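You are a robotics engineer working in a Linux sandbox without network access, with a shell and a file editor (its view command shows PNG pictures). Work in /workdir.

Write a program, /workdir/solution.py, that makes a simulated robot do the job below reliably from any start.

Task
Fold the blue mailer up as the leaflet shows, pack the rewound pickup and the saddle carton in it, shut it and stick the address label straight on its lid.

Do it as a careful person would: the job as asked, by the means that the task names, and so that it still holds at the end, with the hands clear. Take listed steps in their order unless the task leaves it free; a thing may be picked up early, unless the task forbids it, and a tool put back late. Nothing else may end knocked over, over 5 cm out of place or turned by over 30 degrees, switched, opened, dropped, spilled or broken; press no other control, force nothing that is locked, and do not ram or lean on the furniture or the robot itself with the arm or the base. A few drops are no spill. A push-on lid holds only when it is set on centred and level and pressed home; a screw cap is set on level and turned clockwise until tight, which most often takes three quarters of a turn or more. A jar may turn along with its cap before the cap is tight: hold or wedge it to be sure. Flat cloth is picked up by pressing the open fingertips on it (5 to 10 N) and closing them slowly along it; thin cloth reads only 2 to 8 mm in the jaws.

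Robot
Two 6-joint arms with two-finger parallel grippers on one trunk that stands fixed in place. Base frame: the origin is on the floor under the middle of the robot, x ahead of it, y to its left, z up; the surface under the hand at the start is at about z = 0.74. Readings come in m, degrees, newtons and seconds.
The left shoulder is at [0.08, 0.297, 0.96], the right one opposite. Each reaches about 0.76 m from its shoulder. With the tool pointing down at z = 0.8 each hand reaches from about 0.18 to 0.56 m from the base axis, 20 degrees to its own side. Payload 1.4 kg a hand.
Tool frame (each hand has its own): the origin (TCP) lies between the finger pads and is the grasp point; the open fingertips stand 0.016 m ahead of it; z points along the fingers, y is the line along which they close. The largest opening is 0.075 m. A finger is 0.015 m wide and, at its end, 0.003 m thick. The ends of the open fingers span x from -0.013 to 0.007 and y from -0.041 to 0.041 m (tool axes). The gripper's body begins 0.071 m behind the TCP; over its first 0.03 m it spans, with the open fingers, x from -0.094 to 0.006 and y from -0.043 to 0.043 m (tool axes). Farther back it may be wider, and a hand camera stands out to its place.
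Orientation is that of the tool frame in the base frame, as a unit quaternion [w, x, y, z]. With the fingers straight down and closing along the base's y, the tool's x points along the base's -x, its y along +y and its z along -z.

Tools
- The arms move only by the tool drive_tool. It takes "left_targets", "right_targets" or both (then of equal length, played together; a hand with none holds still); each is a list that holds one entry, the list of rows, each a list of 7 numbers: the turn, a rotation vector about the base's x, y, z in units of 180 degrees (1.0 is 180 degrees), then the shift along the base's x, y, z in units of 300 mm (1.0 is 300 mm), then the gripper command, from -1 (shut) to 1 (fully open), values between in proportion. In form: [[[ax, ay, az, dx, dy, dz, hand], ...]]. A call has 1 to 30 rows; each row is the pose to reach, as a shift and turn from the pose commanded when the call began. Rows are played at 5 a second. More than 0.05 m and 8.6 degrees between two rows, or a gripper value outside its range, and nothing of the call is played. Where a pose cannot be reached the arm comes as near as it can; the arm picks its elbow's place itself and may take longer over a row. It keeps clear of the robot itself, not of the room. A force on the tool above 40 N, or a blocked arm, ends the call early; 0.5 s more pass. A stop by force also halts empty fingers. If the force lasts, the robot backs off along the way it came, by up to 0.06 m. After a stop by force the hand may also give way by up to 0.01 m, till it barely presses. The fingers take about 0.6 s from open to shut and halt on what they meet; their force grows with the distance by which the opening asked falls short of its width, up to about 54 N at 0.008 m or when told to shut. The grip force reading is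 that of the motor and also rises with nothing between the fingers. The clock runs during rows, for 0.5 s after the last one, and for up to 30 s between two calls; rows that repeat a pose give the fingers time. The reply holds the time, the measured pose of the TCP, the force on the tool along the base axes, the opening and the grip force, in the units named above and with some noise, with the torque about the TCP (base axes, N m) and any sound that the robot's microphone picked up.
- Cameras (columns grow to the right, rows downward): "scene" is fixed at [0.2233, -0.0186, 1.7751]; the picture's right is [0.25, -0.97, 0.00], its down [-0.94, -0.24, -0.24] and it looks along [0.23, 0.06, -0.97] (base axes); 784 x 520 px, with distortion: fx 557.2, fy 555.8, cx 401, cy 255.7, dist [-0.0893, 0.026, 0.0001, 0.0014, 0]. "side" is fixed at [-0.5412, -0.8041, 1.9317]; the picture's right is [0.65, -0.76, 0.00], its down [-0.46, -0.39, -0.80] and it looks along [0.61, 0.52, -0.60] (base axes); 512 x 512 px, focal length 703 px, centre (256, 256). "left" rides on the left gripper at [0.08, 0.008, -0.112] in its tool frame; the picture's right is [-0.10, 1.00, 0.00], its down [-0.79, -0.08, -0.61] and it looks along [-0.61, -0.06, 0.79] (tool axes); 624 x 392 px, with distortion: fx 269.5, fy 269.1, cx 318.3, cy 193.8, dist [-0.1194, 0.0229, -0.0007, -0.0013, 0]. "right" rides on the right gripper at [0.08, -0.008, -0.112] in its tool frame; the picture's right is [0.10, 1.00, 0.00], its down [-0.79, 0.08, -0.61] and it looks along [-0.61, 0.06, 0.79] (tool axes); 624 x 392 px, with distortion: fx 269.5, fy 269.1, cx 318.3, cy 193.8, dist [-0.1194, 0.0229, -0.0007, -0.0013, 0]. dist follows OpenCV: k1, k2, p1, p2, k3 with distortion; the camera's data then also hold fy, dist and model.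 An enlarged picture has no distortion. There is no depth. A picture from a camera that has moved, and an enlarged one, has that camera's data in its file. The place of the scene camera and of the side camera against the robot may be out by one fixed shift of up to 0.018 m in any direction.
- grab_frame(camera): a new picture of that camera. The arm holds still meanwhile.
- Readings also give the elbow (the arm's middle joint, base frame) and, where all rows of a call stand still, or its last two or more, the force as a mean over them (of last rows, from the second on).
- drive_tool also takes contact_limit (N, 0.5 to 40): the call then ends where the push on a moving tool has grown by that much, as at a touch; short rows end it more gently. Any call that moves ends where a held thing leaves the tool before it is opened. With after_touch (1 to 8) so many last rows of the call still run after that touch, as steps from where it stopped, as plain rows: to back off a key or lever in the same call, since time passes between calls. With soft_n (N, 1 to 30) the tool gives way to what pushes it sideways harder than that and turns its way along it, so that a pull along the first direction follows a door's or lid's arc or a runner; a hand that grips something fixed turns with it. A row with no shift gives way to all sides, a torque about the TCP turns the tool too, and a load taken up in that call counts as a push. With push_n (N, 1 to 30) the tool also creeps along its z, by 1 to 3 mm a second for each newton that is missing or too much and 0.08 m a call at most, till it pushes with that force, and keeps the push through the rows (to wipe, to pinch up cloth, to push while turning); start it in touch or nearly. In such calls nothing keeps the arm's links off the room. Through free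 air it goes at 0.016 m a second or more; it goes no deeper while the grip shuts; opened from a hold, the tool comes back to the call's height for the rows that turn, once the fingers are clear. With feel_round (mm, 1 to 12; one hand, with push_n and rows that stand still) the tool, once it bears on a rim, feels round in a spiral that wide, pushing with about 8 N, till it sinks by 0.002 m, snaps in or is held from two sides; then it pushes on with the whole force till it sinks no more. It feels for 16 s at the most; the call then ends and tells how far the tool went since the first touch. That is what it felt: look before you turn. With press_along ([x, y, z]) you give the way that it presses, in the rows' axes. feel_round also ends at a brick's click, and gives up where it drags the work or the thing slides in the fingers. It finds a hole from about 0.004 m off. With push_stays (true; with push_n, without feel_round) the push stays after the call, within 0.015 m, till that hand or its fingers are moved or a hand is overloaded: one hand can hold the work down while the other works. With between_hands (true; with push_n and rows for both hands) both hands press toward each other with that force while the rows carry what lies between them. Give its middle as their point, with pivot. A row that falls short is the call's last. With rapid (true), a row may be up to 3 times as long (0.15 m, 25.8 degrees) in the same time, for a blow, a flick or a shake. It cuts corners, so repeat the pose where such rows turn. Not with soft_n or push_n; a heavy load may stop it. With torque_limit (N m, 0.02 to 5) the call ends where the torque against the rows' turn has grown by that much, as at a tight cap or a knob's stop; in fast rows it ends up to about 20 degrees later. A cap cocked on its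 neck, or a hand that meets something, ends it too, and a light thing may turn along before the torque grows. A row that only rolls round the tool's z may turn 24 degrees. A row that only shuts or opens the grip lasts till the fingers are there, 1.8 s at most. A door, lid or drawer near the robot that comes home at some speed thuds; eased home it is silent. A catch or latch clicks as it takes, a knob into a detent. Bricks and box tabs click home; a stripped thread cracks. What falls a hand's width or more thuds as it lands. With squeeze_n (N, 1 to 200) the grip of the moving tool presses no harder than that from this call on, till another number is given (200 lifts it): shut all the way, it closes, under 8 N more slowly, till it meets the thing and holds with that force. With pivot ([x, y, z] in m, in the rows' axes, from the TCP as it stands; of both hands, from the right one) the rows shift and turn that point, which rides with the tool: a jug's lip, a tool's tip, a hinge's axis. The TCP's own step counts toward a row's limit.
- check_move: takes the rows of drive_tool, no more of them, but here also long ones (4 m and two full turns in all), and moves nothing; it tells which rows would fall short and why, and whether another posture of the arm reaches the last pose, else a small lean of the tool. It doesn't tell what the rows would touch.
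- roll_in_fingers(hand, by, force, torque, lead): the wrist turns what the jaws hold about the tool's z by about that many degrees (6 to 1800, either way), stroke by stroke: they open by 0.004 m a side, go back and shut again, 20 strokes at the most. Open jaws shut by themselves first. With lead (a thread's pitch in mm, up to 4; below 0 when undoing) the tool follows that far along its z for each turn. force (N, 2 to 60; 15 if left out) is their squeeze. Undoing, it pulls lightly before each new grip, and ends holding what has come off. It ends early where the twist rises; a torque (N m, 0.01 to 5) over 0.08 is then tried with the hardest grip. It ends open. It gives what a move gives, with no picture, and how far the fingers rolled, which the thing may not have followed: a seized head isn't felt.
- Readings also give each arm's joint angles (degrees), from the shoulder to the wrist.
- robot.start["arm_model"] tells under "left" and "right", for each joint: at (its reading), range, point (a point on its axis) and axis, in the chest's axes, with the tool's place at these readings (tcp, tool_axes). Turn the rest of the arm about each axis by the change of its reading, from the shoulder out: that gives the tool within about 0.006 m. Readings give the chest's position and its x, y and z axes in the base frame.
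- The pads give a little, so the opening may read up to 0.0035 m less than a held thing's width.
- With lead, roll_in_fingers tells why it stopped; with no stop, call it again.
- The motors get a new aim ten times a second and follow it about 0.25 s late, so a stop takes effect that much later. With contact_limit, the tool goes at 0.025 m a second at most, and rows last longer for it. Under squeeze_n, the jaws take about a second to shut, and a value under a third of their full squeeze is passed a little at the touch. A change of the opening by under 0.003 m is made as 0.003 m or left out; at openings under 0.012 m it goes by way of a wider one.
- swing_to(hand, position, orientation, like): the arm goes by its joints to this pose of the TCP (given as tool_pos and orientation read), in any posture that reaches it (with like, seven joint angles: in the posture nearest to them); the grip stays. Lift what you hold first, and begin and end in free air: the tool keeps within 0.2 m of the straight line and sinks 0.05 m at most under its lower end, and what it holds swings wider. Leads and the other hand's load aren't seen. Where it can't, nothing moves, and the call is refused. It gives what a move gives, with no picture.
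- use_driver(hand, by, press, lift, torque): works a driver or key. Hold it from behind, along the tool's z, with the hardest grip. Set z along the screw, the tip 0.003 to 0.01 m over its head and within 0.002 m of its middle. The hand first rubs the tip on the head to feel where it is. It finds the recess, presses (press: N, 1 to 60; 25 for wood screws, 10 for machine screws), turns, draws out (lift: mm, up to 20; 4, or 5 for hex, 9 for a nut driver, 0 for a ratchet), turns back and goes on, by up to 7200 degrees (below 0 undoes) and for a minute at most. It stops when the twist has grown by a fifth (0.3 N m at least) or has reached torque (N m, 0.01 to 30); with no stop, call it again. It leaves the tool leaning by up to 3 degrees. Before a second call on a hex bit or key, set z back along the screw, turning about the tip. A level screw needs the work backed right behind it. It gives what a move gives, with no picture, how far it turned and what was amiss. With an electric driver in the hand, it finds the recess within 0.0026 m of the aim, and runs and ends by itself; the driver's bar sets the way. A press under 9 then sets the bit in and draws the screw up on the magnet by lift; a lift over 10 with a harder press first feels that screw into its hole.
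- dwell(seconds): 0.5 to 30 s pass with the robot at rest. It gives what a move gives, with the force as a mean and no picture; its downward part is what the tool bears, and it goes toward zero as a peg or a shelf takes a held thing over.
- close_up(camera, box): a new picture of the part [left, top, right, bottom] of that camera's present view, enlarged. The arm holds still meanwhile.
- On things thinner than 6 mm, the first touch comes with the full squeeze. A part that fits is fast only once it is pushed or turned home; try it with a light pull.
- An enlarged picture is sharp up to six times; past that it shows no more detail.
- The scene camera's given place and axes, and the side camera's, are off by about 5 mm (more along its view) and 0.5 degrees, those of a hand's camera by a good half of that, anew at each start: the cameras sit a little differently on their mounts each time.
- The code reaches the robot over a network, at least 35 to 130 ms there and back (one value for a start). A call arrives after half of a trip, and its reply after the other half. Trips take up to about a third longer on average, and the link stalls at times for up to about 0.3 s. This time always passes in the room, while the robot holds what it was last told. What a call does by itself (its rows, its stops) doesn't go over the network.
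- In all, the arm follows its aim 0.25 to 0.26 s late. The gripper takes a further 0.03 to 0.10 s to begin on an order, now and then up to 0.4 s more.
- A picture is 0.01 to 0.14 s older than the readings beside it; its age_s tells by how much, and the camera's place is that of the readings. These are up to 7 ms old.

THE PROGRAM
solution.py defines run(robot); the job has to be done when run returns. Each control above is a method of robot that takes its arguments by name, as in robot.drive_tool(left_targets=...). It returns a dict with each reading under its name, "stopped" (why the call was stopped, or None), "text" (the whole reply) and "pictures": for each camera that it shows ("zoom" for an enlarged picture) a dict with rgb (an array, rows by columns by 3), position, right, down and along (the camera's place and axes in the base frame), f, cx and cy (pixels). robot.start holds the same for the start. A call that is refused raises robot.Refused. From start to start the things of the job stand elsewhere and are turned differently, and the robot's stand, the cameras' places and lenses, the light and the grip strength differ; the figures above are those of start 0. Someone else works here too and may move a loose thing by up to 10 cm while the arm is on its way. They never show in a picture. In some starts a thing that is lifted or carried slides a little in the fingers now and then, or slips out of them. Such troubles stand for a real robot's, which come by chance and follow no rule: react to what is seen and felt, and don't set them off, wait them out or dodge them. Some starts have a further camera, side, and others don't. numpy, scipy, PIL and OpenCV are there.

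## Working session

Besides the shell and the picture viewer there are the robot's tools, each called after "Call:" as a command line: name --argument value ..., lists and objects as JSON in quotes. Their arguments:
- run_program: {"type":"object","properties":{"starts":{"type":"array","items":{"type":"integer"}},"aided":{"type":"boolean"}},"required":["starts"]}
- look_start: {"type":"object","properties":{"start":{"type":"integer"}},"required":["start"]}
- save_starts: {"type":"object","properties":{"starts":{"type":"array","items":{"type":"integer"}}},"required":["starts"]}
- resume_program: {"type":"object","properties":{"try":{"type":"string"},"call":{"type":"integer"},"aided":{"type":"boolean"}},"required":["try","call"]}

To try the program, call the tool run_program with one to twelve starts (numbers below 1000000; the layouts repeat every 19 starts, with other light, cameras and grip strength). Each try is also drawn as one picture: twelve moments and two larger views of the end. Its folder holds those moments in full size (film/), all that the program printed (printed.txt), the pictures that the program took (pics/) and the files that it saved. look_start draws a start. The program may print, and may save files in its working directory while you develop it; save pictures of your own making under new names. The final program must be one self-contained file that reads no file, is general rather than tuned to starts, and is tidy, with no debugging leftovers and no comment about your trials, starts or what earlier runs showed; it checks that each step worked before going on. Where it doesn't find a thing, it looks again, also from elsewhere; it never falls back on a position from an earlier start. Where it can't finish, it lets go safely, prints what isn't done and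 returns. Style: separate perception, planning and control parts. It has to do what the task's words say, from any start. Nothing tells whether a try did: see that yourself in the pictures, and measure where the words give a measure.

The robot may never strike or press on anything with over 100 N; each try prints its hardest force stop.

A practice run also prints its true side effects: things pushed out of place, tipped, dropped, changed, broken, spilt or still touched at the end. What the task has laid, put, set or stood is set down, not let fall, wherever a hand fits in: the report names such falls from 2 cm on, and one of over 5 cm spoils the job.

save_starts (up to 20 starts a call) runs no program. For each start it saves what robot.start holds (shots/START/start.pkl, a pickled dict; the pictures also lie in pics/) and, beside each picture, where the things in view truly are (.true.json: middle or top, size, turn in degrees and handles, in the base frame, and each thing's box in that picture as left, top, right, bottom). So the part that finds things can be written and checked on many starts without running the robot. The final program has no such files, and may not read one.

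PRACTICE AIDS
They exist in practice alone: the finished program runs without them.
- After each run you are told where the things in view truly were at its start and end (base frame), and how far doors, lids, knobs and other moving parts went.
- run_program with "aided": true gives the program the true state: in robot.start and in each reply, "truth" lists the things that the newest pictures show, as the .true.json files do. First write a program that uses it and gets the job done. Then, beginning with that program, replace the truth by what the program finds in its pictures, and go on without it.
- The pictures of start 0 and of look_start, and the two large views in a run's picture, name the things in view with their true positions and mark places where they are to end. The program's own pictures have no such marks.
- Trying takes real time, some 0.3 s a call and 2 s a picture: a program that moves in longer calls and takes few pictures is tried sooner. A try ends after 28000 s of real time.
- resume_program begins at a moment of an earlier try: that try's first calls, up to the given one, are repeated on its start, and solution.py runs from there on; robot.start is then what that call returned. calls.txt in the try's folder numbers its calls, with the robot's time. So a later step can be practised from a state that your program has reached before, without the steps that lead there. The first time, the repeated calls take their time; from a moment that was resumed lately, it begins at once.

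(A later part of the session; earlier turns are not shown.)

```bash
cd /workdir && cat dev/job.py dev/harness.py dev/r.py dev/off.py dev/t8.py dev/mk.sh dev/full.py
```

```text
# ---------------- dev job
Final=Job; final_run=run
class Job(Final):
    every=99; quiet=True; fix=np.eye(4); last=None
    def __init__(s,robot): Final.__init__(s,Spy(robot))
    def calibrate(s):
        Final.calibrate(s); cal=s.rig.calibration; spy=s.rig.robot
        print('cal',np.round(np.percentile([float(np.std(edge_errors(v,e,s.mailer.frame,cal.camera_frame(v)))) for v,e in cal.sightings],(50,100)),1),len(cal.sightings))
        if spy.truth: s.fix=s.mailer.frame@inverse(spy.frame())
        cal.fingertips={h:[] for h in HANDS}
    def fit(s,view,old):
        dd=dict(s.doubts); t=time.time(); ok=Final.fit(s,view,old); spy=s.rig.robot; d=inverse(old.frame)@s.mailer.frame; A=s.mailer.angles; e=''
        if spy.truth:
            keep(s,view,old,dd)
            if 'blue mailer' in spy.fresh and ok:
                m=inverse(s.mailer.frame)@s.fix@spy.frame()
                if np.linalg.norm(m[:2,3])>7 or abs(yaw_of(m))>3: e=f' OFF{np.round(m[:2,3]).astype(int).tolist()}y{yaw_of(m):.0f}'
                elif spy.truth['blue mailer']['tilt']<3: s.fix=blend(s.fix,s.mailer.frame@inverse(spy.frame()),0.5)
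        T={k:a for k,a in spy.angles().items() if k in spy.fresh}
        print(f'[{spy.n}] {"seen" if ok else "UNSEEN"} {(view.hand or "s")[0]} d{np.round(d[:3,3]).astype(int).tolist()}y{yaw_of(d):.0f}{e}'.replace(', ',','),' '.join(f'{SHORT[k]}={a:.0f}'+(f'?{s.doubts[k]:.0f}' if s.doubts[k]>6 else '')+(f'!{T[k]:.0f}' if abs(T.get(k,a)-a)>4 else '') for k,a in A.items() if k not in s.fast and (abs(a)>3.5 or abs(T.get(k,a)-a)>4)))
        if getattr(s,'cheat',0): s.mailer=s.mailer.folded({k:a for k,a in T.items() if k not in s.fast})
        return ok
    def choose(s,ways,others=None):
        t=time.time()
        try: way,st=Final.choose(s,ways,others)
        except Trouble: diagnose(s,ways,4,others); raise
        if way is s.last: return way,st
        s.last=way; a,b=st[0][0].mailer.frame,st[-1][-1].mailer.frame; P=lambda f:f'({f[0,3]:.0f},{f[1,3]:.0f},{yaw_of(f):.0f})'
        print(f'WAY {way.hand} {way.maker.__name__}{str([round(float(d)) if isinstance(d,float) else d for d in way.details if not isinstance(d,(dict,np.ndarray,list))]).replace(" ","")} {P(a)}{"" if np.allclose(a,b) else "->"+P(b)}',s.attitude(sum(st,[]))); return way,st
    def pin(s,hand,pin): Final.pin(s,hand,pin); s.show('pin '+s.attitude([pin])+' ',hand,s.pins[hand][0])
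    def true_item(s,name):
        t=s.rig.robot.truth.get({'pickup':'rewound pickup','carton':'saddle carton','feeder':'label feeder','leaflet':'leaflet'}[name]); return f"{np.round(np.array(t['centre'])*1000).astype(int).tolist()} {t['yaw']:.0f} t{t.get('tilt')}" if t else '-'
    def survey(s):
        Final.survey(s); print('survey',s.room.near_edge,s.room.left_edge,*[f'{n}{np.round(f[:2,3]).astype(int).tolist()}{yaw_of(f):.0f}/{s.true_item(n)}' for n,f in s.things.items() if n!='leaflet'])
    def transfer(s,way):
        name=way.details[0]; print('transfer',name,way.hand,way.details[2:4]); Final.transfer(s,way); b=s.things[name]; print('moved',name,'->',b[:2,3],round(yaw_of(b)),name in s.packed); checkpoint(s,s.rig,str(s.rig.robot.n))
    def spot(s,name,cam,*a):
        was=s.things[name]; ok=Final.spot(s,name,cam,*a); b=s.things[name]; print(f'[{s.rig.robot.n}] spot',name,cam,ok,b[:2,3],round(yaw_of(b)),'d',(b-was)[:2,3],'true',s.true_item(name)); return ok
    def label_amiss(s,e):
        a=Final.label_amiss(s,e); spy=s.rig.robot; t=spy.truth.get('address label')
        print('label amiss',a if a is None else (a[:2,3],round(yaw_of(a))),'exp',e[:3,3],t and (apply(inverse(spy.frame()),np.array(t['centre'])*1000),round(t['yaw']-yaw_of(spy.frame())),t['tilt'])); return a
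    def show(s,tag,hand,stop=None):
        rig=s.rig; spy=rig.robot; I=inverse(s.mailer.frame); T=I@rig.tip(hand); want=(stop.mailer if stop else s.mailer).angles
        e=I[:3,:3]@(rig.tip(hand)-stop.pose)[:3,3] if stop else np.zeros(0); r=lambda v:str(np.round(v).astype(int).tolist()).replace(' ',''); M=''
        if 'blue mailer' in spy.fresh:
            m=inverse((stop.mailer if stop else s.mailer).frame)@s.fix@spy.frame(); M=f' M{r(m[:2,3])}y{yaw_of(m):.0f}t{spy.truth["blue mailer"]["tilt"]}'
        print(f'[{spy.n}] {tag} {hand[0]}{r(T[:3,3])} e{r(e)} F{r(I[:3,:3]@rig.force(hand))} o{rig.opening(hand):.1f}{M}',
              ' '.join(f'{SHORT[k]}={a:.0f}/{want[k]:.0f}' for k,a in spy.angles().items() if k in spy.fresh and k not in s.fast and max(abs(a-s.mailer.angles[k]),abs(a-want[k]))>4.5))
    def attitude(s,stops):
        I=inverse(s.mailer.frame); f=lambda v: f'{np.degrees(np.arctan2(v[1],v[0])):.0f}'
        o=[f'{np.degrees(np.arccos(min(-T[2,2],1))):.0f}@{f(-T[:3,2])}c{f(T[:3,0])}' for T in (I@x.pose for x in stops)]
        o=[x for i,x in enumerate(o) if i==0 or x!=o[i-1]]
        return ' '.join(o if len(o)<5 else [o[int(i)] for i in np.linspace(0,len(o)-1,4)])
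    def zoom(s,h,name,r=35): save(s.rig.look(h,s.rig.tip(h)[:3,3],r),name)
    def play(s,hand,stops,hold=1):
        for i in range(0,len(stops),s.every):
            part=stops[i:i+s.every]; s.rig.follow(hand,part,hold); s.show(f'{i+len(part)}/{len(stops)}',hand,part[-1])
        if stops: s.expect(stops[-1].mailer)
    def push(s,hand,stops,holding):
        f=s.rig.follow; o=OTHER[hand]; held=s.rig.tip(o)
        def follow(h,st,*a,**k):
            r=f(h,st,*a,**k)
            if h==hand and (getattr(s,'loud',0) or st[0].mailer is stops[-1].mailer):
                I=inverse(s.mailer.frame); d=s.rig.tip(o); x=''
                if holding: x=f' H{np.round(I[:3,:3]@(d-held)[:3,3]).astype(int).tolist()}r{np.round(I[:3,:3]@turn_between(held,d)).astype(int).tolist()}o{s.rig.opening(o):.1f}'.replace(', ',',')
                s.show(f'push {np.linalg.norm(st[0].force):.1f}N{x}',h,st[0])
            return r
        s.rig.follow=follow
        try: Final.push(s,hand,stops,holding)
        finally: del s.rig.follow
    def perform(s,way,*a,**k):
        Final.perform(s,way,*a,**k); checkpoint(s,s.rig,str(s.rig.robot.n))
    def way_for(s,*steps):
        t=time.time(); c=best_way(s.rig.arms,s.room,s.mailer,steps[0](s.mailer),helped=True)[0]
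        print('cost',round(c,1))
        if c>7: diagnose(s,steps[0](s.mailer),1)
        return Final.way_for(s,*steps)
STEPS='get_ready clear_table raise_walls fold_ears roll_sides pack fold_flaps shut_lid label finish'.split()
def do(j,first='get_ready',last='finish'):
    """Run some steps with the log in log.txt and a short account printed."""
    import sys,io,contextlib,traceback
    class Tee:
        def __init__(s): s.f=open('log.txt','w'); s.out=sys.stdout
        def write(s,t):
            s.f.write(t); s.f.flush()
            if t.startswith('Trying'): s.out.write(f'[{j.rig.robot.n}] '+t[16:110]+'\n')
        def flush(s): pass
    t=time.time(); marks=[]; err=''
    with contextlib.redirect_stdout(Tee()):
        try:
            for name in STEPS[STEPS.index(first):STEPS.index(last)+1]:
                print('=====',name); getattr(j,name)(); checkpoint(j,j.rig,name); marks.append(f'{name}:{j.rig.robot.n}')
        except Exception as e:
            err=f'FAILED {name} [{j.rig.robot.n}] {e!r}'[:200]; print(''.join(traceback.format_exc().splitlines(1)[-9:])); checkpoint(j,j.rig,'fail')
    print(*marks,err or 'OK',f'{time.time()-t:.0f}s')
def keep(j,v,old,doubts):
    spy=j.rig.robot; os.makedirs('views',exist_ok=True)
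    d={k:getattr(v,k) for k in ('frame','given','focal','centre','dist','hand')}; d['jpg']=cv2.imencode('.jpg',v.rgb,[1,97])[1]
    d|=dict(truth=j.fix@spy.frame(),angles=j.mailer.angles|{k:a for k,a in spy.angles().items() if k in spy.fresh},fresh=set(spy.fresh),guess=(old.frame,old.angles),doubts=doubts,balls=[j.rig.balls(h)[0] for h in HANDS],things=dict(j.things),fast=dict(j.fast),packed=dict(j.packed))
    pickle.dump(d,open(f'views/{spy.n:03d}.pkl','wb'))
def resume(robot,*paths):
    def off(p):
        r=Un(open('/workdir/runs/'+p,'rb')).load()[0].rig.reply; return sum(np.abs(np.subtract(r[k],robot.start[k])).sum() for k in ('left_tool_pos','right_tool_pos'))
    path=min(paths,key=off); print('from',path)
    j,spy=restore(robot,'/workdir/runs/'+path); j.rig.robot=spy; j.rig.reply=robot.start; j.mailer=j.mailer.folded({})
    for a in j.rig.arms.values(): a.load=NO_LOAD
    upgrade(j)
    return j
def why(arm,room,stops,others=None):
    for i,st in enumerate(stops):
        ok=np.flatnonzero(np.isfinite(st.cost)); q,js=arm.solve(st.poses[ok]); g=js>4; o=f'stop {i}: n {len(ok)} joints ok {g.sum()} (best {js.max(initial=-99):.0f})'
        if g.any():
            b=arm.balls(q[g],st.opening); sl=room.slack(b,st.mailer,st.touch,st.ignore,others); k=sl.argmax(); o+=f' room ok {(sl>-3).sum()} (best {sl.max():.1f})'
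            if sl.max()<0:
                c=b[k]; parts={n:st.mailer.distances(c,[n])-BALL_RADII-(CLEAR_IN_TOUCH if n in st.touch else CLEAR) for n in PANELS if n not in st.ignore}
                parts|={n:B.distances(c)-BALL_RADII-CLEAR for n,B in (room.blocks|{'platform':PLATFORM}).items() if n not in st.ignore}
                parts['table']=c[:,2]-BALL_RADII-TABLE-(CLEAR_IN_TOUCH if 'table' in st.touch else CLEAR)
                o+=' '+' '.join(f'{n}:{v.min():.0f}(back {BALL_BACK[v.argmin()]:.0f})' for n,v in parts.items() if v.min()<0)
            if (sl>-3).any(): continue
        print(o)
    for n in range(1,len(stops)+1):
        if not np.isfinite(plan_stroke(arm,room,stops[:n],others)): print('dies at',n-1); break
    I=inverse(stops[0].mailer.frame); f=lambda v: f'{np.degrees(np.arctan2(v[1],v[0])):.0f}'
    for k in (max(n-2,0),n-1):
        st=stops[k]; c=rate(arm,room,st,np.arange(len(st.cost)),others); o=np.argsort(c)[:8]
        print(k,np.isfinite(c).sum(),[f'{np.degrees(np.arccos(min(-T[2,2],1))):.0f}@{f(-T[:3,2])}c{f(T[:3,0])}:{x:.1f}' for T,x in zip(I@st.poses[o],c[o])])
def reason(arm,room,st,others=None):
    ok=np.flatnonzero(np.isfinite(st.cost)); q,js=arm.solve(st.poses[ok]); g=js>4
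    if not g.any():
        k=js.argmax(); d=np.degrees(np.minimum(q[k]-arm.limits[:,0],arm.limits[:,1]-q[k])); return f'j{d.argmin()}:{js[k]:.0f}'
    b=arm.balls(q[g],st.opening); sl=room.slack(b,st.mailer,st.touch,st.ignore,others); c=b[sl.argmax()]
    if sl.max()>room.least: return 'turn'
    parts={SHORT.get(n,n):st.mailer.distances(c,[n])-BALL_RADII-(CLEAR_IN_TOUCH if n in st.touch else CLEAR) for n in PANELS if n not in st.ignore}
    parts|={n:B.distances(c)-BALL_RADII-(14 if n=='platform' else CLEAR) for n,B in (room.blocks|{'platform':PLATFORM}).items() if n not in st.ignore}
    parts['table']=c[:,2]-BALL_RADII-TABLE-(CLEAR_IN_TOUCH if 'table' in st.touch else CLEAR)
    n=min(parts,key=lambda n:parts[n].min()); return f'{n}:{parts[n].min():.0f}b{BALL_BACK[parts[n].argmin()]:.0f}'
def diagnose(j,ways,n=8,others=None):
    got=[]
    for w in ways:
        k,h,c=[d for d in w.details if not isinstance(d,(dict,np.ndarray))],w.hand,w.cost
        stops=sum(w.strokes(j.mailer),[]); arm=j.rig.arms[h]
        bad=[i for i,st in enumerate(stops) if not np.isfinite(rate(arm,j.room,st,np.flatnonzero(np.isfinite(st.cost)),others)).any()]
        got.append((len(bad)+c/10,h,k,bad,stops))
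    for _,h,k,bad,stops in sorted(got,key=lambda g:g[0])[:n]:
        print(h[0],k,len(stops),' '.join(f'{i}={reason(j.rig.arms[h],j.room,stops[i],others)}' for i in bad[:7]) or f'{plan_stroke(j.rig.arms[h],j.room,stops,others):.1f}')
def upgrade(j):
    j.every=99; j.rig.unsure=set(HANDS); j.room.least=-6.0

_plan_route=plan_route
def plan_route(*a):
    t=time.time()
    try: return _plan_route(*a)
    except Trouble:
        with open(f'route_{int(time.time())%10000}.pkl','wb') as f: Pk(f).dump(a)
        raise
    finally:
        if time.time()-t>3: print(f'route took {time.time()-t:.0f}s')
def peek(j,hand):
    """dev: a side view of the box with a free hand"""
    s=SIDE[hand]; arm=j.rig.arms[hand]
    for lean,d in itertools.product((30,20,10,0),(190,220,160)):
        tip=j.mailer.frame@pose((s*d,-25,60),turn(Y,s*lean)@turn(Z,90+90*s)@DOWN); q,sl=arm.solve(tip)
        if sl>5 and j.room.slack(arm.balls(q[None],75),j.mailer,others=j.rig.claims(OTHER[hand]))[0]>5:
            j.go(hand,tip,75); return True
# ---------------- dev harness
import signal, pickle, os, time, json
np.set_printoptions(precision=1, suppress=True, linewidth=200)
def watchdog(sec):
    def boom(*a): raise RuntimeError('watchdog')
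    signal.signal(signal.SIGALRM,boom); signal.alarm(sec)
SHORT={n:''.join(w[0] for w in n.split()) if ' ' in n else n for n in PANELS}
def truth_name(n):
    return n.replace('blue mailer ','').replace('wall top','top').replace(' wall','').replace('lid wing','wing').replace(' flap','')
class Spy:
    def __init__(s,robot):
        s.robot=robot; s.start=robot.start; s.n=0; s.truth={}; s.fresh=set(); s.take(robot.start); s.Refused=getattr(robot,'Refused',Exception); s.hist=[]
    def take(s,r):
        if 'truth' in r:
            s.fresh=set()
            for t in r['truth']: s.truth[truth_name(t['name'])]=t; s.fresh.add(truth_name(t['name']))
    def __getattr__(s,k):
        f=getattr(s.robot,k)
        def call(**kw):
            r=f(**kw); s.n+=1; s.take(r)
            if k!='check_move':
                extra=[l for l in r['text'].split('\n') if not l.startswith(('time','left_','right_','chest','left joints','right joints','taken','stops so far')) and 'f, cx' not in l]
                if r['stopped'] or extra: print(f'  !![{s.n}]',r['stopped'],[e[:170] for e in extra])
            return r
        return call
    def frame(s):
        t=s.truth['blue mailer']; return flat_pose(t['centre'][0]*1000,t['centre'][1]*1000,t['yaw'],TABLE)@pose((0,-51.5*(1-cos(t.get('tilt',0))),0))
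    def angles(s): return {k:t['now'] for k,t in s.truth.items() if 'now' in t and k in CREASES}
def rep(rig,M,tag=''):
    s=rig.robot; I=inverse(M); o=f'[{s.n}] {tag:9s}'
    for h in HANDS:
        t=rig.tip(h)
        if t[2,3]<880: o+=f' {h[0]}{np.round((I@t)[:3,3]).astype(int)}e{I[:3,:3]@(t-rig.aim(h))[:3,3]}F{I[:3,:3]@rig.force(h)}'.replace('  ',' ')
    if 'blue mailer' in s.truth:
        m=s.truth['blue mailer']; o+=f' M{np.round(apply(I,np.array(m["centre"])*1000)).astype(int)}y{wrap(m["yaw"]-yaw_of(M)):.0f}t{m["tilt"]}'
    print(o,' '.join(f'{SHORT[k]}{"=" if k in s.fresh else "~"}{a:.0f}' for k,a in s.angles().items() if abs(a)>0.9))
def save(view,name): cv2.imwrite(name+'.jpg',view.rgb[:,:,::-1])
def checkpoint(obj,rig,name):
    obj.last=None; spy=rig.robot; rig.robot=None; rig.reply={k:v for k,v in rig.reply.items() if k!='pictures'}
    sg=rig.calibration.sightings; rig.calibration.sightings=[]; rig.calibration.fingertips={h:[] for h in HANDS}
    with open(f'ck_{name}.pkl','wb') as f: Pk(f).dump((obj,spy.n,spy.truth))
    rig.robot=spy; rig.calibration.sightings=sg; print(f'CK {name} {spy.n}')
class Pk(pickle.Pickler):
    def persistent_id(s,o):
        if isinstance(o,type) and globals().get(o.__name__) is o and o.__module__ not in ('builtins',) and not o.__module__.startswith(('scipy','numpy')): return o.__name__
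    def reducer_override(s,o):
        c=type(o)
        if globals().get(c.__name__) is c and not c.__module__.startswith(('scipy','numpy','builtins')):
            import copyreg; return copyreg._reconstructor,(c,object,None),o.__dict__
        return NotImplemented
class Un(pickle.Unpickler):
    def persistent_load(s,n): return globals()[n]
def restore(robot,path):
    obj,n,truth=Un(open(path,'rb')).load(); spy=Spy(robot); spy.n=n; spy.truth=truth|spy.truth; return obj,spy
def tool(M,p,lean,cam):
    z=-unit(lean); x=np.asarray(cam,float); x=unit(x-z*(x@z))
    return M@pose(p,np.c_[x,np.cross(z,x),z])
def run(robot):
    watchdog(1500); j=resume(robot,*[f'084_start{s}/ck_pack.pkl' for s in (1,7,3,12)]); j.settled(*EARS["front"], *EARS["back"])
    do(j,'fold_flaps','fold_flaps'); os.rename('log.txt','log0.txt'); j.loud=1
    do(j,'shut_lid','shut_lid'); os.rename('log.txt','log1.txt'); j.loud=0
    if j.rig.robot.angles()['lid']>85: do(j,'label')
# offline use: from off import *
import os,glob
_src=''.join(open(f).read() for f in sorted(glob.glob('/workdir/src/*.py'))+['/workdir/dev/harness.py','/workdir/dev/job.py'])
exec(compile(_src,'all','exec'),globals())
def load(path):
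    o=Un(open('/workdir/runs/'+path,'rb')).load()
    return o
def job(path):
    j,n,truth=load(path); j.truth=truth; return j
# tracker evaluation: python3 dev/t8.py 'glob' [show list]
import sys; sys.path.insert(0,'/workdir/dev')
from off import *
exec(open('/workdir/dev/vw.py').read())
def refit(f):
    v,d=load_view(f); j=Final.__new__(Final); j.mailer=m=Mailer(*d['guess']); j.doubts=dict(d['doubts']); j.fast=d['fast']; j.packed=d['packed']
    class R:
        def tip(s,h): return pose(v.frame[:3,3]+120*v.frame[:3,2])
    j.rig=R(); ok=j.fit(v,m); return v,d,j,ok
def draw(v,m,col,img):
    e=Edges(v,m,v.arms,1)
    for p in e.pixels: cv2.circle(img,tuple(int(x) for x in p+0.5),1,col,-1)
if __name__=='__main__':
    if sys.argv[1]=='show':
        ims=[]
        for n in sys.argv[2:]:
            r,s,c=n.split('/'); v,d,j,ok=refit(f'/workdir/runs/{r}_start{s}/views/{c}.pkl'); img=(255*(v.rgb/255)**0.7).astype(np.uint8)[:,:,::-1].copy(); raw=img.copy()
            draw(v,j.mailer,(0,0,255),img); ims.append(cv2.resize(img,(624,392)))
            print(n,ok,{SHORT[k]:f'{a:.0f}?{j.doubts[k]:.0f}!{d["angles"][k]:.0f}g{d["guess"][1][k]:.0f}?{d["doubts"][k]:.0f}' for k,a in j.mailer.angles.items() if abs(a-d['angles'][k])>5})
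        ims+=[0*ims[0]]*(len(ims)%2); cv2.imwrite('/tmp/v.png',np.vstack([np.hstack(ims[i:i+2]) for i in range(0,len(ims),2)]))
    else:
        E=[]; t0=time.time()
        for f in sorted(sum((glob.glob(f'/workdir/runs/{g}/views/*.pkl') for g in sys.argv[1:]),[])):
            v,d,j,ok=refit(f); A=j.mailer.angles; T=d['angles']; G=d['guess'][1]
            bad={SHORT[k]:f'{A[k]:.0f}?{j.doubts[k]:.0f}!{a:.0f}g{G[k]:.0f}' for k,a in T.items() if k in d['fresh'] and k not in j.fast and abs(a-A[k])>9 and 'top' not in k and 'inner' not in k and abs(a-A[k])>abs(a-G[k])-3 and abs(A[k]-G[k])>5}
            m=inverse(j.mailer.frame)@d['truth']; off=np.linalg.norm(m[:2,3])>8 or abs(yaw_of(m))>3
            E.append((bool(bad),not ok,off))
            if bad or not ok: print(f.split('/')[3].replace('_start','/')+f[-8:-4],(v.hand or 's')[0],'' if ok else 'UNSEEN',*[f'{k}={x}' for k,x in bad.items()],end=' | ')
        print('\nbad, unseen, off',np.sum(E,0),len(E),time.time()-t0)
#!/bin/bash
cd /workdir; cat src/*.py dev/harness.py dev/job.py "$@" > solution.py; python3 -m py_compile solution.py; date +%T
def run(robot):
    watchdog(2400); do(Job(robot))
```

```bash
cd /workdir && sed -n 120,400p src/55_strokes.py
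```

```text
        poses = [grip_pose(mailer.folded({wall: angle, ear: bend}), ear, (s * tip[0], w * tip[1]), s * w * slant, sign)
                 @ pose(-back * Z) for bend in bends]
        return Stop(poses, mailer.folded({wall: angle}), opening, hold_down(mailer, wall, angle, opening),
                    ("table", wall, f"{side} wing"), (ear,), bends ** 2 / 2500, speed)
    return stop


def turn_and_leave(stop, mailer, wall, ear, first, top):
    """Turn a gripped wall to an angle; then back to where it will rest, and let go."""
    rested = mailer.sprung_back({wall: top}, held=True).folded({ear: min(mailer.angles[ear], 8)})
    rest, bend = rested.angles[wall], mailer.angles[ear] / 2
    there = [stop(angle) for angle in np.linspace(first, top, 2 + int((top - first) / 13))[1:-1]] + [stop(top, bends=[-6 if top < 120 else 0])]
    back = [stop(angle, speed=60) for angle in np.linspace(top, rest, 5)[1:]]
    for part, share in zip(back, (0.75, 0.5, 0.25, 0)):
        part.force = share * there[-1].force - (1 - share) * 0.7 * Z
    leave = [stop(rest, 26, away, np.maximum(bend + np.array([-15, -7, 0, 7]), 0), 60) for away in (0, 22, 45)]
    leave[-1].mailer = rested
    return there, back + leave


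def raise_stroke(mailer, wall, side, top, tip, slope, slant, sign):
    """Scoop up an ear and turn its wall up by it: the stops to take hold, to turn, and to leave."""
    s, w, ear = SIDE[side], 1 if wall == "back" else -1, f"{side} {wall} ear"
    take = scoop_stroke(mailer, ear, (s * 127.5, w * 76), (s * tip[0], w * tip[1]), {ear: 1}, slope, s * w * slant, sign)
    mailer = mailer.sprung_back({ear: slope})
    return take, *turn_and_leave(ear_grip(mailer, wall, side, tip, slant, sign), mailer, wall, ear, mailer.angles[wall], top)


def regrip_stroke(mailer, wall, side, top, tip, ahead, slant, sign):
    """Grip the ear of a half-raised wall, the hand some degrees ahead of the wall, and turn the wall on."""
    ear, stop = f"{side} {wall} ear", ear_grip(mailer, wall, side, tip, slant, sign)
    first, bends = mailer.angles[wall] + ahead, np.maximum(mailer.angles[ear] + np.array([-15, -7, 0, 7]), 0)
    take = [stop(first, opening, away, bends) for opening, away in ((48, 45), (48, 22), (48, 0), (0, 0))]
    for part in take[:-1]:
        part.mailer = mailer
        part.poses[:, :3, 3] += stop(mailer.angles[wall], bends=bends[:1]).pose[:3, 3] - take[-1].pose[:3, 3]
    return take, *turn_and_leave(stop, mailer, wall, ear, first, top)


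def edge_hold_stroke(mailer, panel, angle, tip, depth, slant, sign, press):
    """Grip a raised panel, which brings its crease to an angle, just to have a hold on the mailer."""
    def stop(opening, away, state, press=0.0):
        axes = grip_pose(held, panel, tip, slant, sign)[:3, :3]
        return Stop(pose(grip_pose(state, panel, tip, slant, sign)[:3, 3], axes) @ pose(-away * Z), state, opening,
                    -Z * press, ("table", "tuck", *(name for name in PANELS if PANELS[name].parent == panel)), (panel,))

    held = mailer.folded({panel: angle})
    opened = [stop(44, part * depth, mailer) for part in (0, 0.5, 1)]
    return opened[::-1] + [stop(0, 0, held)], [stop(0, 0, held, press)], [stop(0, 0, held)] + opened


def tipped(mailer, tilt=None):
    """The mailer rocked back until it lies on its lid, with its base and front wall in the air; or part of the way."""
    back = mailer.angles["back"] - (0 if mailer.angles["base"] > 10 else 3)
    return mailer.folded({"back": back, "base": back if tilt is None else tilt})


def tip_stroke(mailer, along):
    """Press the half-raised lid down to the table, where it stays."""
    def press(share, gap=0.0):
        return push_stop(tipped(mailer, share * tipped(mailer).angles["base"]), "lid", (along, 135), gap=gap, face=INNER, speed=45,
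                         touch=("table", "back"))
    return [press(0, 14), press(0)], [press(share) for share in (0.3, 0.6, 0.9)], [press(1, 25)]


def lay_stroke(mailer, along, first, top, slant, sign):
    """Grip the front wall of the tipped mailer, the fingers at some slope, and lay the base down with that wall upright."""
    def stop(tilt, slope, opening=0.0, away=0.0, state=None):
        held = mailer.folded({"base": tilt, "front": slope - tilt})
        grip = grip_pose(held, "front", (along, -91), slant, sign)
        grip[:3, 3] = grip_pose(state or held, "front", (along, -91), slant, sign)[:3, 3]
        return Stop(grip @ pose(-away * Z), state or held, opening, -Z * (0 if opening else 0.5 + (slope - tilt) / 40),
                    ("table", "front", *EARS["front"]), () if opening else ("front",), speed=60)

    mailer = tipped(mailer)
    tilt, rested = mailer.angles["base"], mailer.sprung_back({"front": top}).folded({"base": 0, "back": mailer.angles["back"] + 3})
    take = [stop(tilt, first, opening, away, mailer) for opening, away in ((56, 42), (56, 20), (56, 0), (0, 0))]
    there = [stop(tilt * (1 - share), first + share * (top - first)) for share in (0.25, 0.5, 0.75, 1)]
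    return take, there, [stop(0, 76), stop(0, 76, 50, 0, rested), stop(0, 76, 50, 30, rested)]


def front_stroke(mailer, along):
    """Push the half-raised front wall right over."""
    def push(angle, load=1.0, gap=0.0, reach=46):
        return push_stop(mailer.folded({"front": angle}), "front", (along, -HALF_DEPTH - reach), load * mailer.torque("front", angle) / reach,
                         gap, touch=EARS["front"], speed=45)

    now, rest = mailer.angles["front"], mailer.sprung_back({"front": FULL_FOLD}, held=True).angles["front"]
    there = [push(angle) for angle in (60, 76, 92, 108, 124, 137, 147) if angle > now + 4]
    return [push(now, 0, 12), push(now, 0)], there, [push(130, 0.6), push(112, 0.3), push(95, 0), push(rest, 0, 10)]


def ear_stroke(mailer, wall, side):
    """Push the ear of a raised wall right round; low down, and dragging it down so that the wall stays up."""
    s, w, ear = SIDE[side], 1 if wall == "back" else -1, f"{side} {wall} ear"

    def push(angle, load=0.0, gap=0.0, drag=0.0):
        state = mailer.folded({ear: angle, wall: mailer.angles[wall] + drag * max(84 - mailer.angles[wall], 0)})
        stop = push_stop(state, ear, (s * 117, w * (69 - 6 * drag)), load * mailer.torque(ear, angle) / 37, gap, touch=("table", "base"), flank=1.0, speed=55)
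        stop.force[2] -= 1.2 * drag * (load > 0)
        return stop

    now = mailer.angles[ear]
    course = ((25, 2, 0), (50, 2, 0), (75, 1.5, 0.3), (100, 1, 0.7), (120, 1, 1), (138, 0.7, 1), (152, 0.5, 1))
    there = [push(angle, load, 0, drag) for angle, load, drag in course if angle > now + 5]
    return [push(now, 0, 13), push(now)], there, [push(130, 0.5, 0, 1), push(105, 0.1, 0, 1), push(88, 0, 3, 1), push(88, 0, 14)]


def side_creases(side):
    return [f"{side} {part}" for part in ("outer", "top", "inner")]


def side_parts(side):
    return [*side_creases(side), f"{side} front ear", f"{side} back ear"]


def flap_stop(mailer, side, sign, part, reach, wall, hem, lean, opening=0.0, inward=0.0, up=0.0, gap=0.0, speed=35):
    """The inner finger on a side flap's inner wall, or the outer finger on its outer wall; the fingers close across the creases."""
    s, (outer, top, inner), panel = SIDE[side], side_creases(side), f"{side} {part}"
    ears = [f"{side} {wall} ear" for wall in EARS]
    angles = {outer: wall, top: min(hem, 90), inner: hem - 90} | dict.fromkeys(ears, wall)
    state = mailer.folded({name: max(angle, mailer.angles[name]) for name, angle in angles.items()})
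    attitudes = np.array([grip_axes(outer, 90 - lean, s * slant, sign) for slant in range(-40, 11, 10)])
    stop = push_stop(state, panel, (PANELS[panel].hinge[0] + s * reach, 0), 0, gap, OUTER, sign if panel == inner else -sign, opening,
                     ("table", outer, top, inner), attitudes, speed=speed, ignore=(outer, top, inner, *ears) if panel == outer else ())
    stop.force = mailer.direction(-s * inward, 0, up)
    return stop


def stand_stroke(mailer, side, sign):
    """Get a finger under a side flap and lift it, close to its creases, until its outer wall stands."""
    outer, top, inner = side_creases(side)
    stop = functools.partial(flap_stop, mailer.folded({top: 7, inner: 15}), side, sign, "inner")
    take = [stop(72, 0, 0, 56, gap=14), stop(44, 0, 0, 58, gap=2)]
    there = [stop(*row) for row in ((33, 10, 36, 58, 0, 0.5, 1), (21, 22, 42, 60, 0, 1, 1), (13, 40, 45, 60, 0, 2, 0.5),
                                    (13, 62, 48, 60, 0, 2, 0), (13, 78, 50, 60, 0, 2, -0.5), (13, 90, 52, 60, 0, 2, -1))]
    back = [stop(13, 70, 40, 60, speed=60), stop(13, 48, 30, 60, gap=12, speed=60)]
    back[-1].mailer = back[-1].mailer.folded({outer: 50, top: 10, inner: 20})
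    return take, there, back


def roll_stroke(mailer, side, sign):
    """Back a side flap's outer wall with one finger, curl the flap over the ears with the other, and pinch it home."""
    stop = functools.partial(flap_stop, mailer.folded({wall: max(mailer.angles[wall], 86) for wall in EARS}), side, sign)
    take = [stop("inner", 13, 0, 0, 60, gap=12), stop("inner", 13, 0, 0, 60)]
    lift = [stop("inner", 13, 64, 42, 60, 12, 1.5, -0.5), stop("inner", 13, 80, 48, 60, 34, 2, -1)]
    curl = [stop("outer", *row) for row in ((37, 90, 50, 60, 40, 2.5, -1), (37, 90, 67, 48, 44, 2.5, -2), (37, 90, 85, 32, 46, 2.5, -2),
                                            (37, 90, 104, 16, 46, 2, -3), (35, 90, 122, 0, 42, 0, -3), (28, 90, 145, 0, 31, -1, -3),
                                            (27, 90, 165, 0, 20, 0, 2), (27, 90, 180, 0, 10, 0, 2))]
    curl[-1].peak = -LATCH_FORCES[-2] * Z
    leave = [stop("outer", 25, 90, 180, 0, 22, gap=6.5) for _ in range(2)]
    leave[1].poses = pose(62 * Z) @ leave[1].poses
    return take, lift + curl, leave


def brace_stroke(mailer, side, lean, swing):
    """Lay the slanting edges of the open fingers on both ears of one side and press them down, which stands the walls upright."""
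    s = SIDE[side]
    axes = mailer.frame[:3, :3] @ turn(Z, swing) @ turn(Y, s * lean) @ turn(Z, 90 - 90 * s) @ DOWN

    def stop(share, force, up=0.0, speed=30):
        state = mailer.folded({wall: mailer.angles[wall] + share * (91 - mailer.angles[wall]) for wall in EARS})
        front, back = (apply(state.panel_frames()[f"{side} {wall} ear"], (s * 116, w * 98.3, CARD / 2)) for wall, w in zip(EARS, (-1, 1)))
        opening = np.clip((back - front) @ mailer.direction(0, 1) - 8, 0, FULL_OPENING)
        return Stop(pose((front + back) / 2 + up * Z + axes @ (15, 0, 9), axes), state, opening, -force * Z,
                    ignore=[f"{side} {wall} ear" for wall in EARS], speed=speed)

    return [stop(0, 0, 18), stop(0, 3)], [stop(0, 7), stop(0.5, 9), stop(1, 12)], [stop(1, 0, 4), stop(1, 0, 25, 60)]


def tuck_stroke(mailer, along):
    """Push the tuck over while the other hand holds the lid."""
    def push(angle, load=1.0, gap=0.0, reach=40):
        return push_stop(mailer.folded({"tuck": angle}), "tuck", (along, LID_END + reach), load * mailer.torque("tuck", angle) / reach,
                         gap, touch=("lid",), flank=3.0, speed=55)

    now, rest = mailer.angles["tuck"], mailer.sprung_back({"tuck": TUCK_FOLD}, held=True).angles["tuck"]
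    there = [push(angle) for angle in np.linspace(12, TUCK_FOLD, 8) if angle > now + 4]
    return [push(now, 0, 13), push(now, 0)], there, [push(98, 0.6), push(80, 0.3), push(rest, 0), push(rest, 0, 14)]


def wing_stroke(mailer, side):
    """Push a wing of the upright lid right round, low down so that the lid gives little."""
    wing = f"{side} wing"

    def push(angle, load=0.0, gap=0.0, lid=0.0):
        state = mailer.folded({wing: angle, "lid": mailer.angles["lid"] + lid})
        return push_stop(state, wing, (SIDE[side] * 109, 155), load * mailer.torque(wing, angle) / 37, gap, touch=("lid",), flank=2.0, speed=55)

    now = mailer.angles[wing]
    course = ((22, 1, 5), (45, 1, 8), (70, 1, 5), (95, 1, 0), (118, 1, -3), (138, 1, -4), (155, 1, -5))
    there = [push(angle, load, 0, lid) for angle, load, lid in course if angle > now + 5]
    return [push(now, 0, 13), push(now)], there, [push(132, 0.5), push(108, 0.1), push(88, 0, 3), push(88, 0, 14)]


def shut_stroke(mailer, leaning, slant, sign):
    """Wedge lid and tuck between the fingers, lower them until the tuck is behind the front wall, and press the lid home.

    The tuck is bent no further than it must be, since its spring is what keeps the lid shut."""
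    def stop(lid, lean, depth, opening, press=0.0, down=0.0, gap=0.0):
        frame = mailer.folded({"lid": lid}).panel_frames()["lid"]
        behind, across = apply(frame, (0, LID_END - depth, -gap)), mailer.direction(0, -cos(leaning * lean), -sin(leaning * lean))
        _, along, inside = apply(inverse(frame), behind + opening * across) - (0, LID_END, CARD)
        tuck = np.clip(np.degrees(np.arctan2(inside, along)), min(mailer.angles["tuck"], 90), 180) if inside > 0 else 90
        back = turn(across, slant) @ np.cross(across, mailer.direction(1, 0))
        axes = np.c_[np.cross(back, sign * across), sign * across, -back]
        return Stop(pose(behind + across * opening / 2 + 6 * abs(sin(slant)) * back, axes), mailer.folded({"lid": lid, "tuck": tuck}),
                    opening, press * frame[:3, 2] - down * Z, ("lid", "tuck", "front"), speed=32, toward=frame[:3, 2])

    now = mailer.angles["lid"]
    take = [stop(now, now / 2, *row) for row in ((-44, 42, 0, 0, 6), (-16, 42, 0, 0, 6), (0, 41, 0, 2, 4), (14, 39, 0, 3, 2), (25, 37, 0, 3.5))]
    lower = [stop(*row) for row in ((14, 6, 27, 36, 2, 3), (28, 14, 30, 35, 3, 2), (42, 22, 32, 35, 3, 1), (56, 29, 34, 34, 3), (68, 34, 35, 34, 3), (76, 36, 35, 35, 3))
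             if row[0] > now + 5]
    home = [stop(*row) for row in ((76, 22, 34, 42, 3), (78, 8, 31, 52, 3), (84, 0, 28, 60, 3), (96, 0, 26, 60, 8))]
    return take, lower + home, [stop(90, 0, 26, 60), stop(90, 0, 26, 60, gap=25)]


def spots_near(x, y, xs, ys):
    """Places to hold the card down, each with a cost for its distance from the best."""
    return [(a, b, np.hypot(a - x, b - y) / 30) for a in xs for b in ys]


def ear_spots(wall, side):
    s, w = SIDE[side], 1 if wall == "back" else -1
    return spots_near(-s * 10, w * 10, [-s * x for x in (10, 35, 50)], [w * y for y in (-15, 10)])


def far_spots(side):
    return spots_near(-SIDE[side] * 45, 0, [-SIDE[side] * x for x in (25, 45, 60)], (-18, 0, 18))


def pry_ways(mailer, panel):
    """Ways to lift an ear or a side flap that lies on the table, so that it stays a little off it."""
    side, part = panel.split()[:2]
    s = SIDE[side]
    if part in EARS:
        edges, shares, slope, spots = [(s * 127.5, 76 if part == "back" else -76)], {panel: 1}, 42, ear_spots(part, side)
    else:
        edges, shares, slope, spots = [(s * 204.3, y) for y in (-22, 22)], dict(zip(side_creases(side), (0.03, 0.34, 0.63))), 64, far_spots(side)
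    return [Way(side, abs(slant) / 10, pry_stroke, panel, edge, shares, slope, slant, sign, spots=spots, pushes=True)
            for edge in edges for slant in (0, 20, -20) for sign in (1, -1)]


def raise_ways(mailer):
    return [Way(hand, (100 - top) / 10, raise_stroke, "back", hand, top, (109, 88), 45, slant, SIDE[hand],
                spots=ear_spots("back", hand), lifts=f"{hand} back ear")
            for hand in HANDS for top in (100, 88) for slant in (31, 34)]


def tip_ways(mailer):
    return [Way(hand, 0, tip_stroke, SIDE[hand] * 45) for hand in HANDS]


def lay_ways(mailer):
    return [Way(hand, (first - 60) / 25 + (100 - top) / 40 + slant / 40, lay_stroke, SIDE[hand] * 32, first, top, SIDE[hand] * slant, sign)
            for hand in HANDS for first in (60, 76) for top in (100, 90) for slant in (0, 22) for sign in (1, -1)]


def front_ways(mailer):
    return [Way(hand, along / 60, front_stroke, SIDE[hand] * along,
                spots=spots_near(0, 15, [-SIDE[hand] * x for x in (0, 15, 30, 45)], (10, 30))) for hand in HANDS for along in (22, 40)]


def overfold_ways(mailer):
    return [Way(hand, ahead / 25 + mailer.angles[f"{OTHER[hand]} back ear"] / 10, regrip_stroke, "back", hand, 143, (111, 85), ahead, slant, -SIDE[hand],
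                spots=spots_near(-SIDE[hand] * 120, 0, [-SIDE[hand] * x for x in (120, 135, 165)], (-30, 0)))
            for hand in HANDS for ahead in (12, 22) for slant in (55, 59)]


def ear_ways(mailer, wall, side):
    return [Way(side, 0, ear_stroke, wall, side, spots=far_spots(side))]


def stand_ways(mailer, side):
    return [Way(side, 0, stand_stroke, side, sign, spots=far_spots(side), lifts=f"{side} inner") for sign in (1, -1)]


def roll_ways(mailer, side):
    """The first side is rolled with the walls braced upright; after that they stand, and the box is held by its front wall."""
    holds = front_hold_ways(mailer, OTHER[side], 10) if mailer.angles[f"{OTHER[side]} inner"] > 70 else brace_ways(mailer, OTHER[side])
    return [Way(side, 0, roll_stroke, side, sign, holds=holds) for sign in (1, -1)]
```

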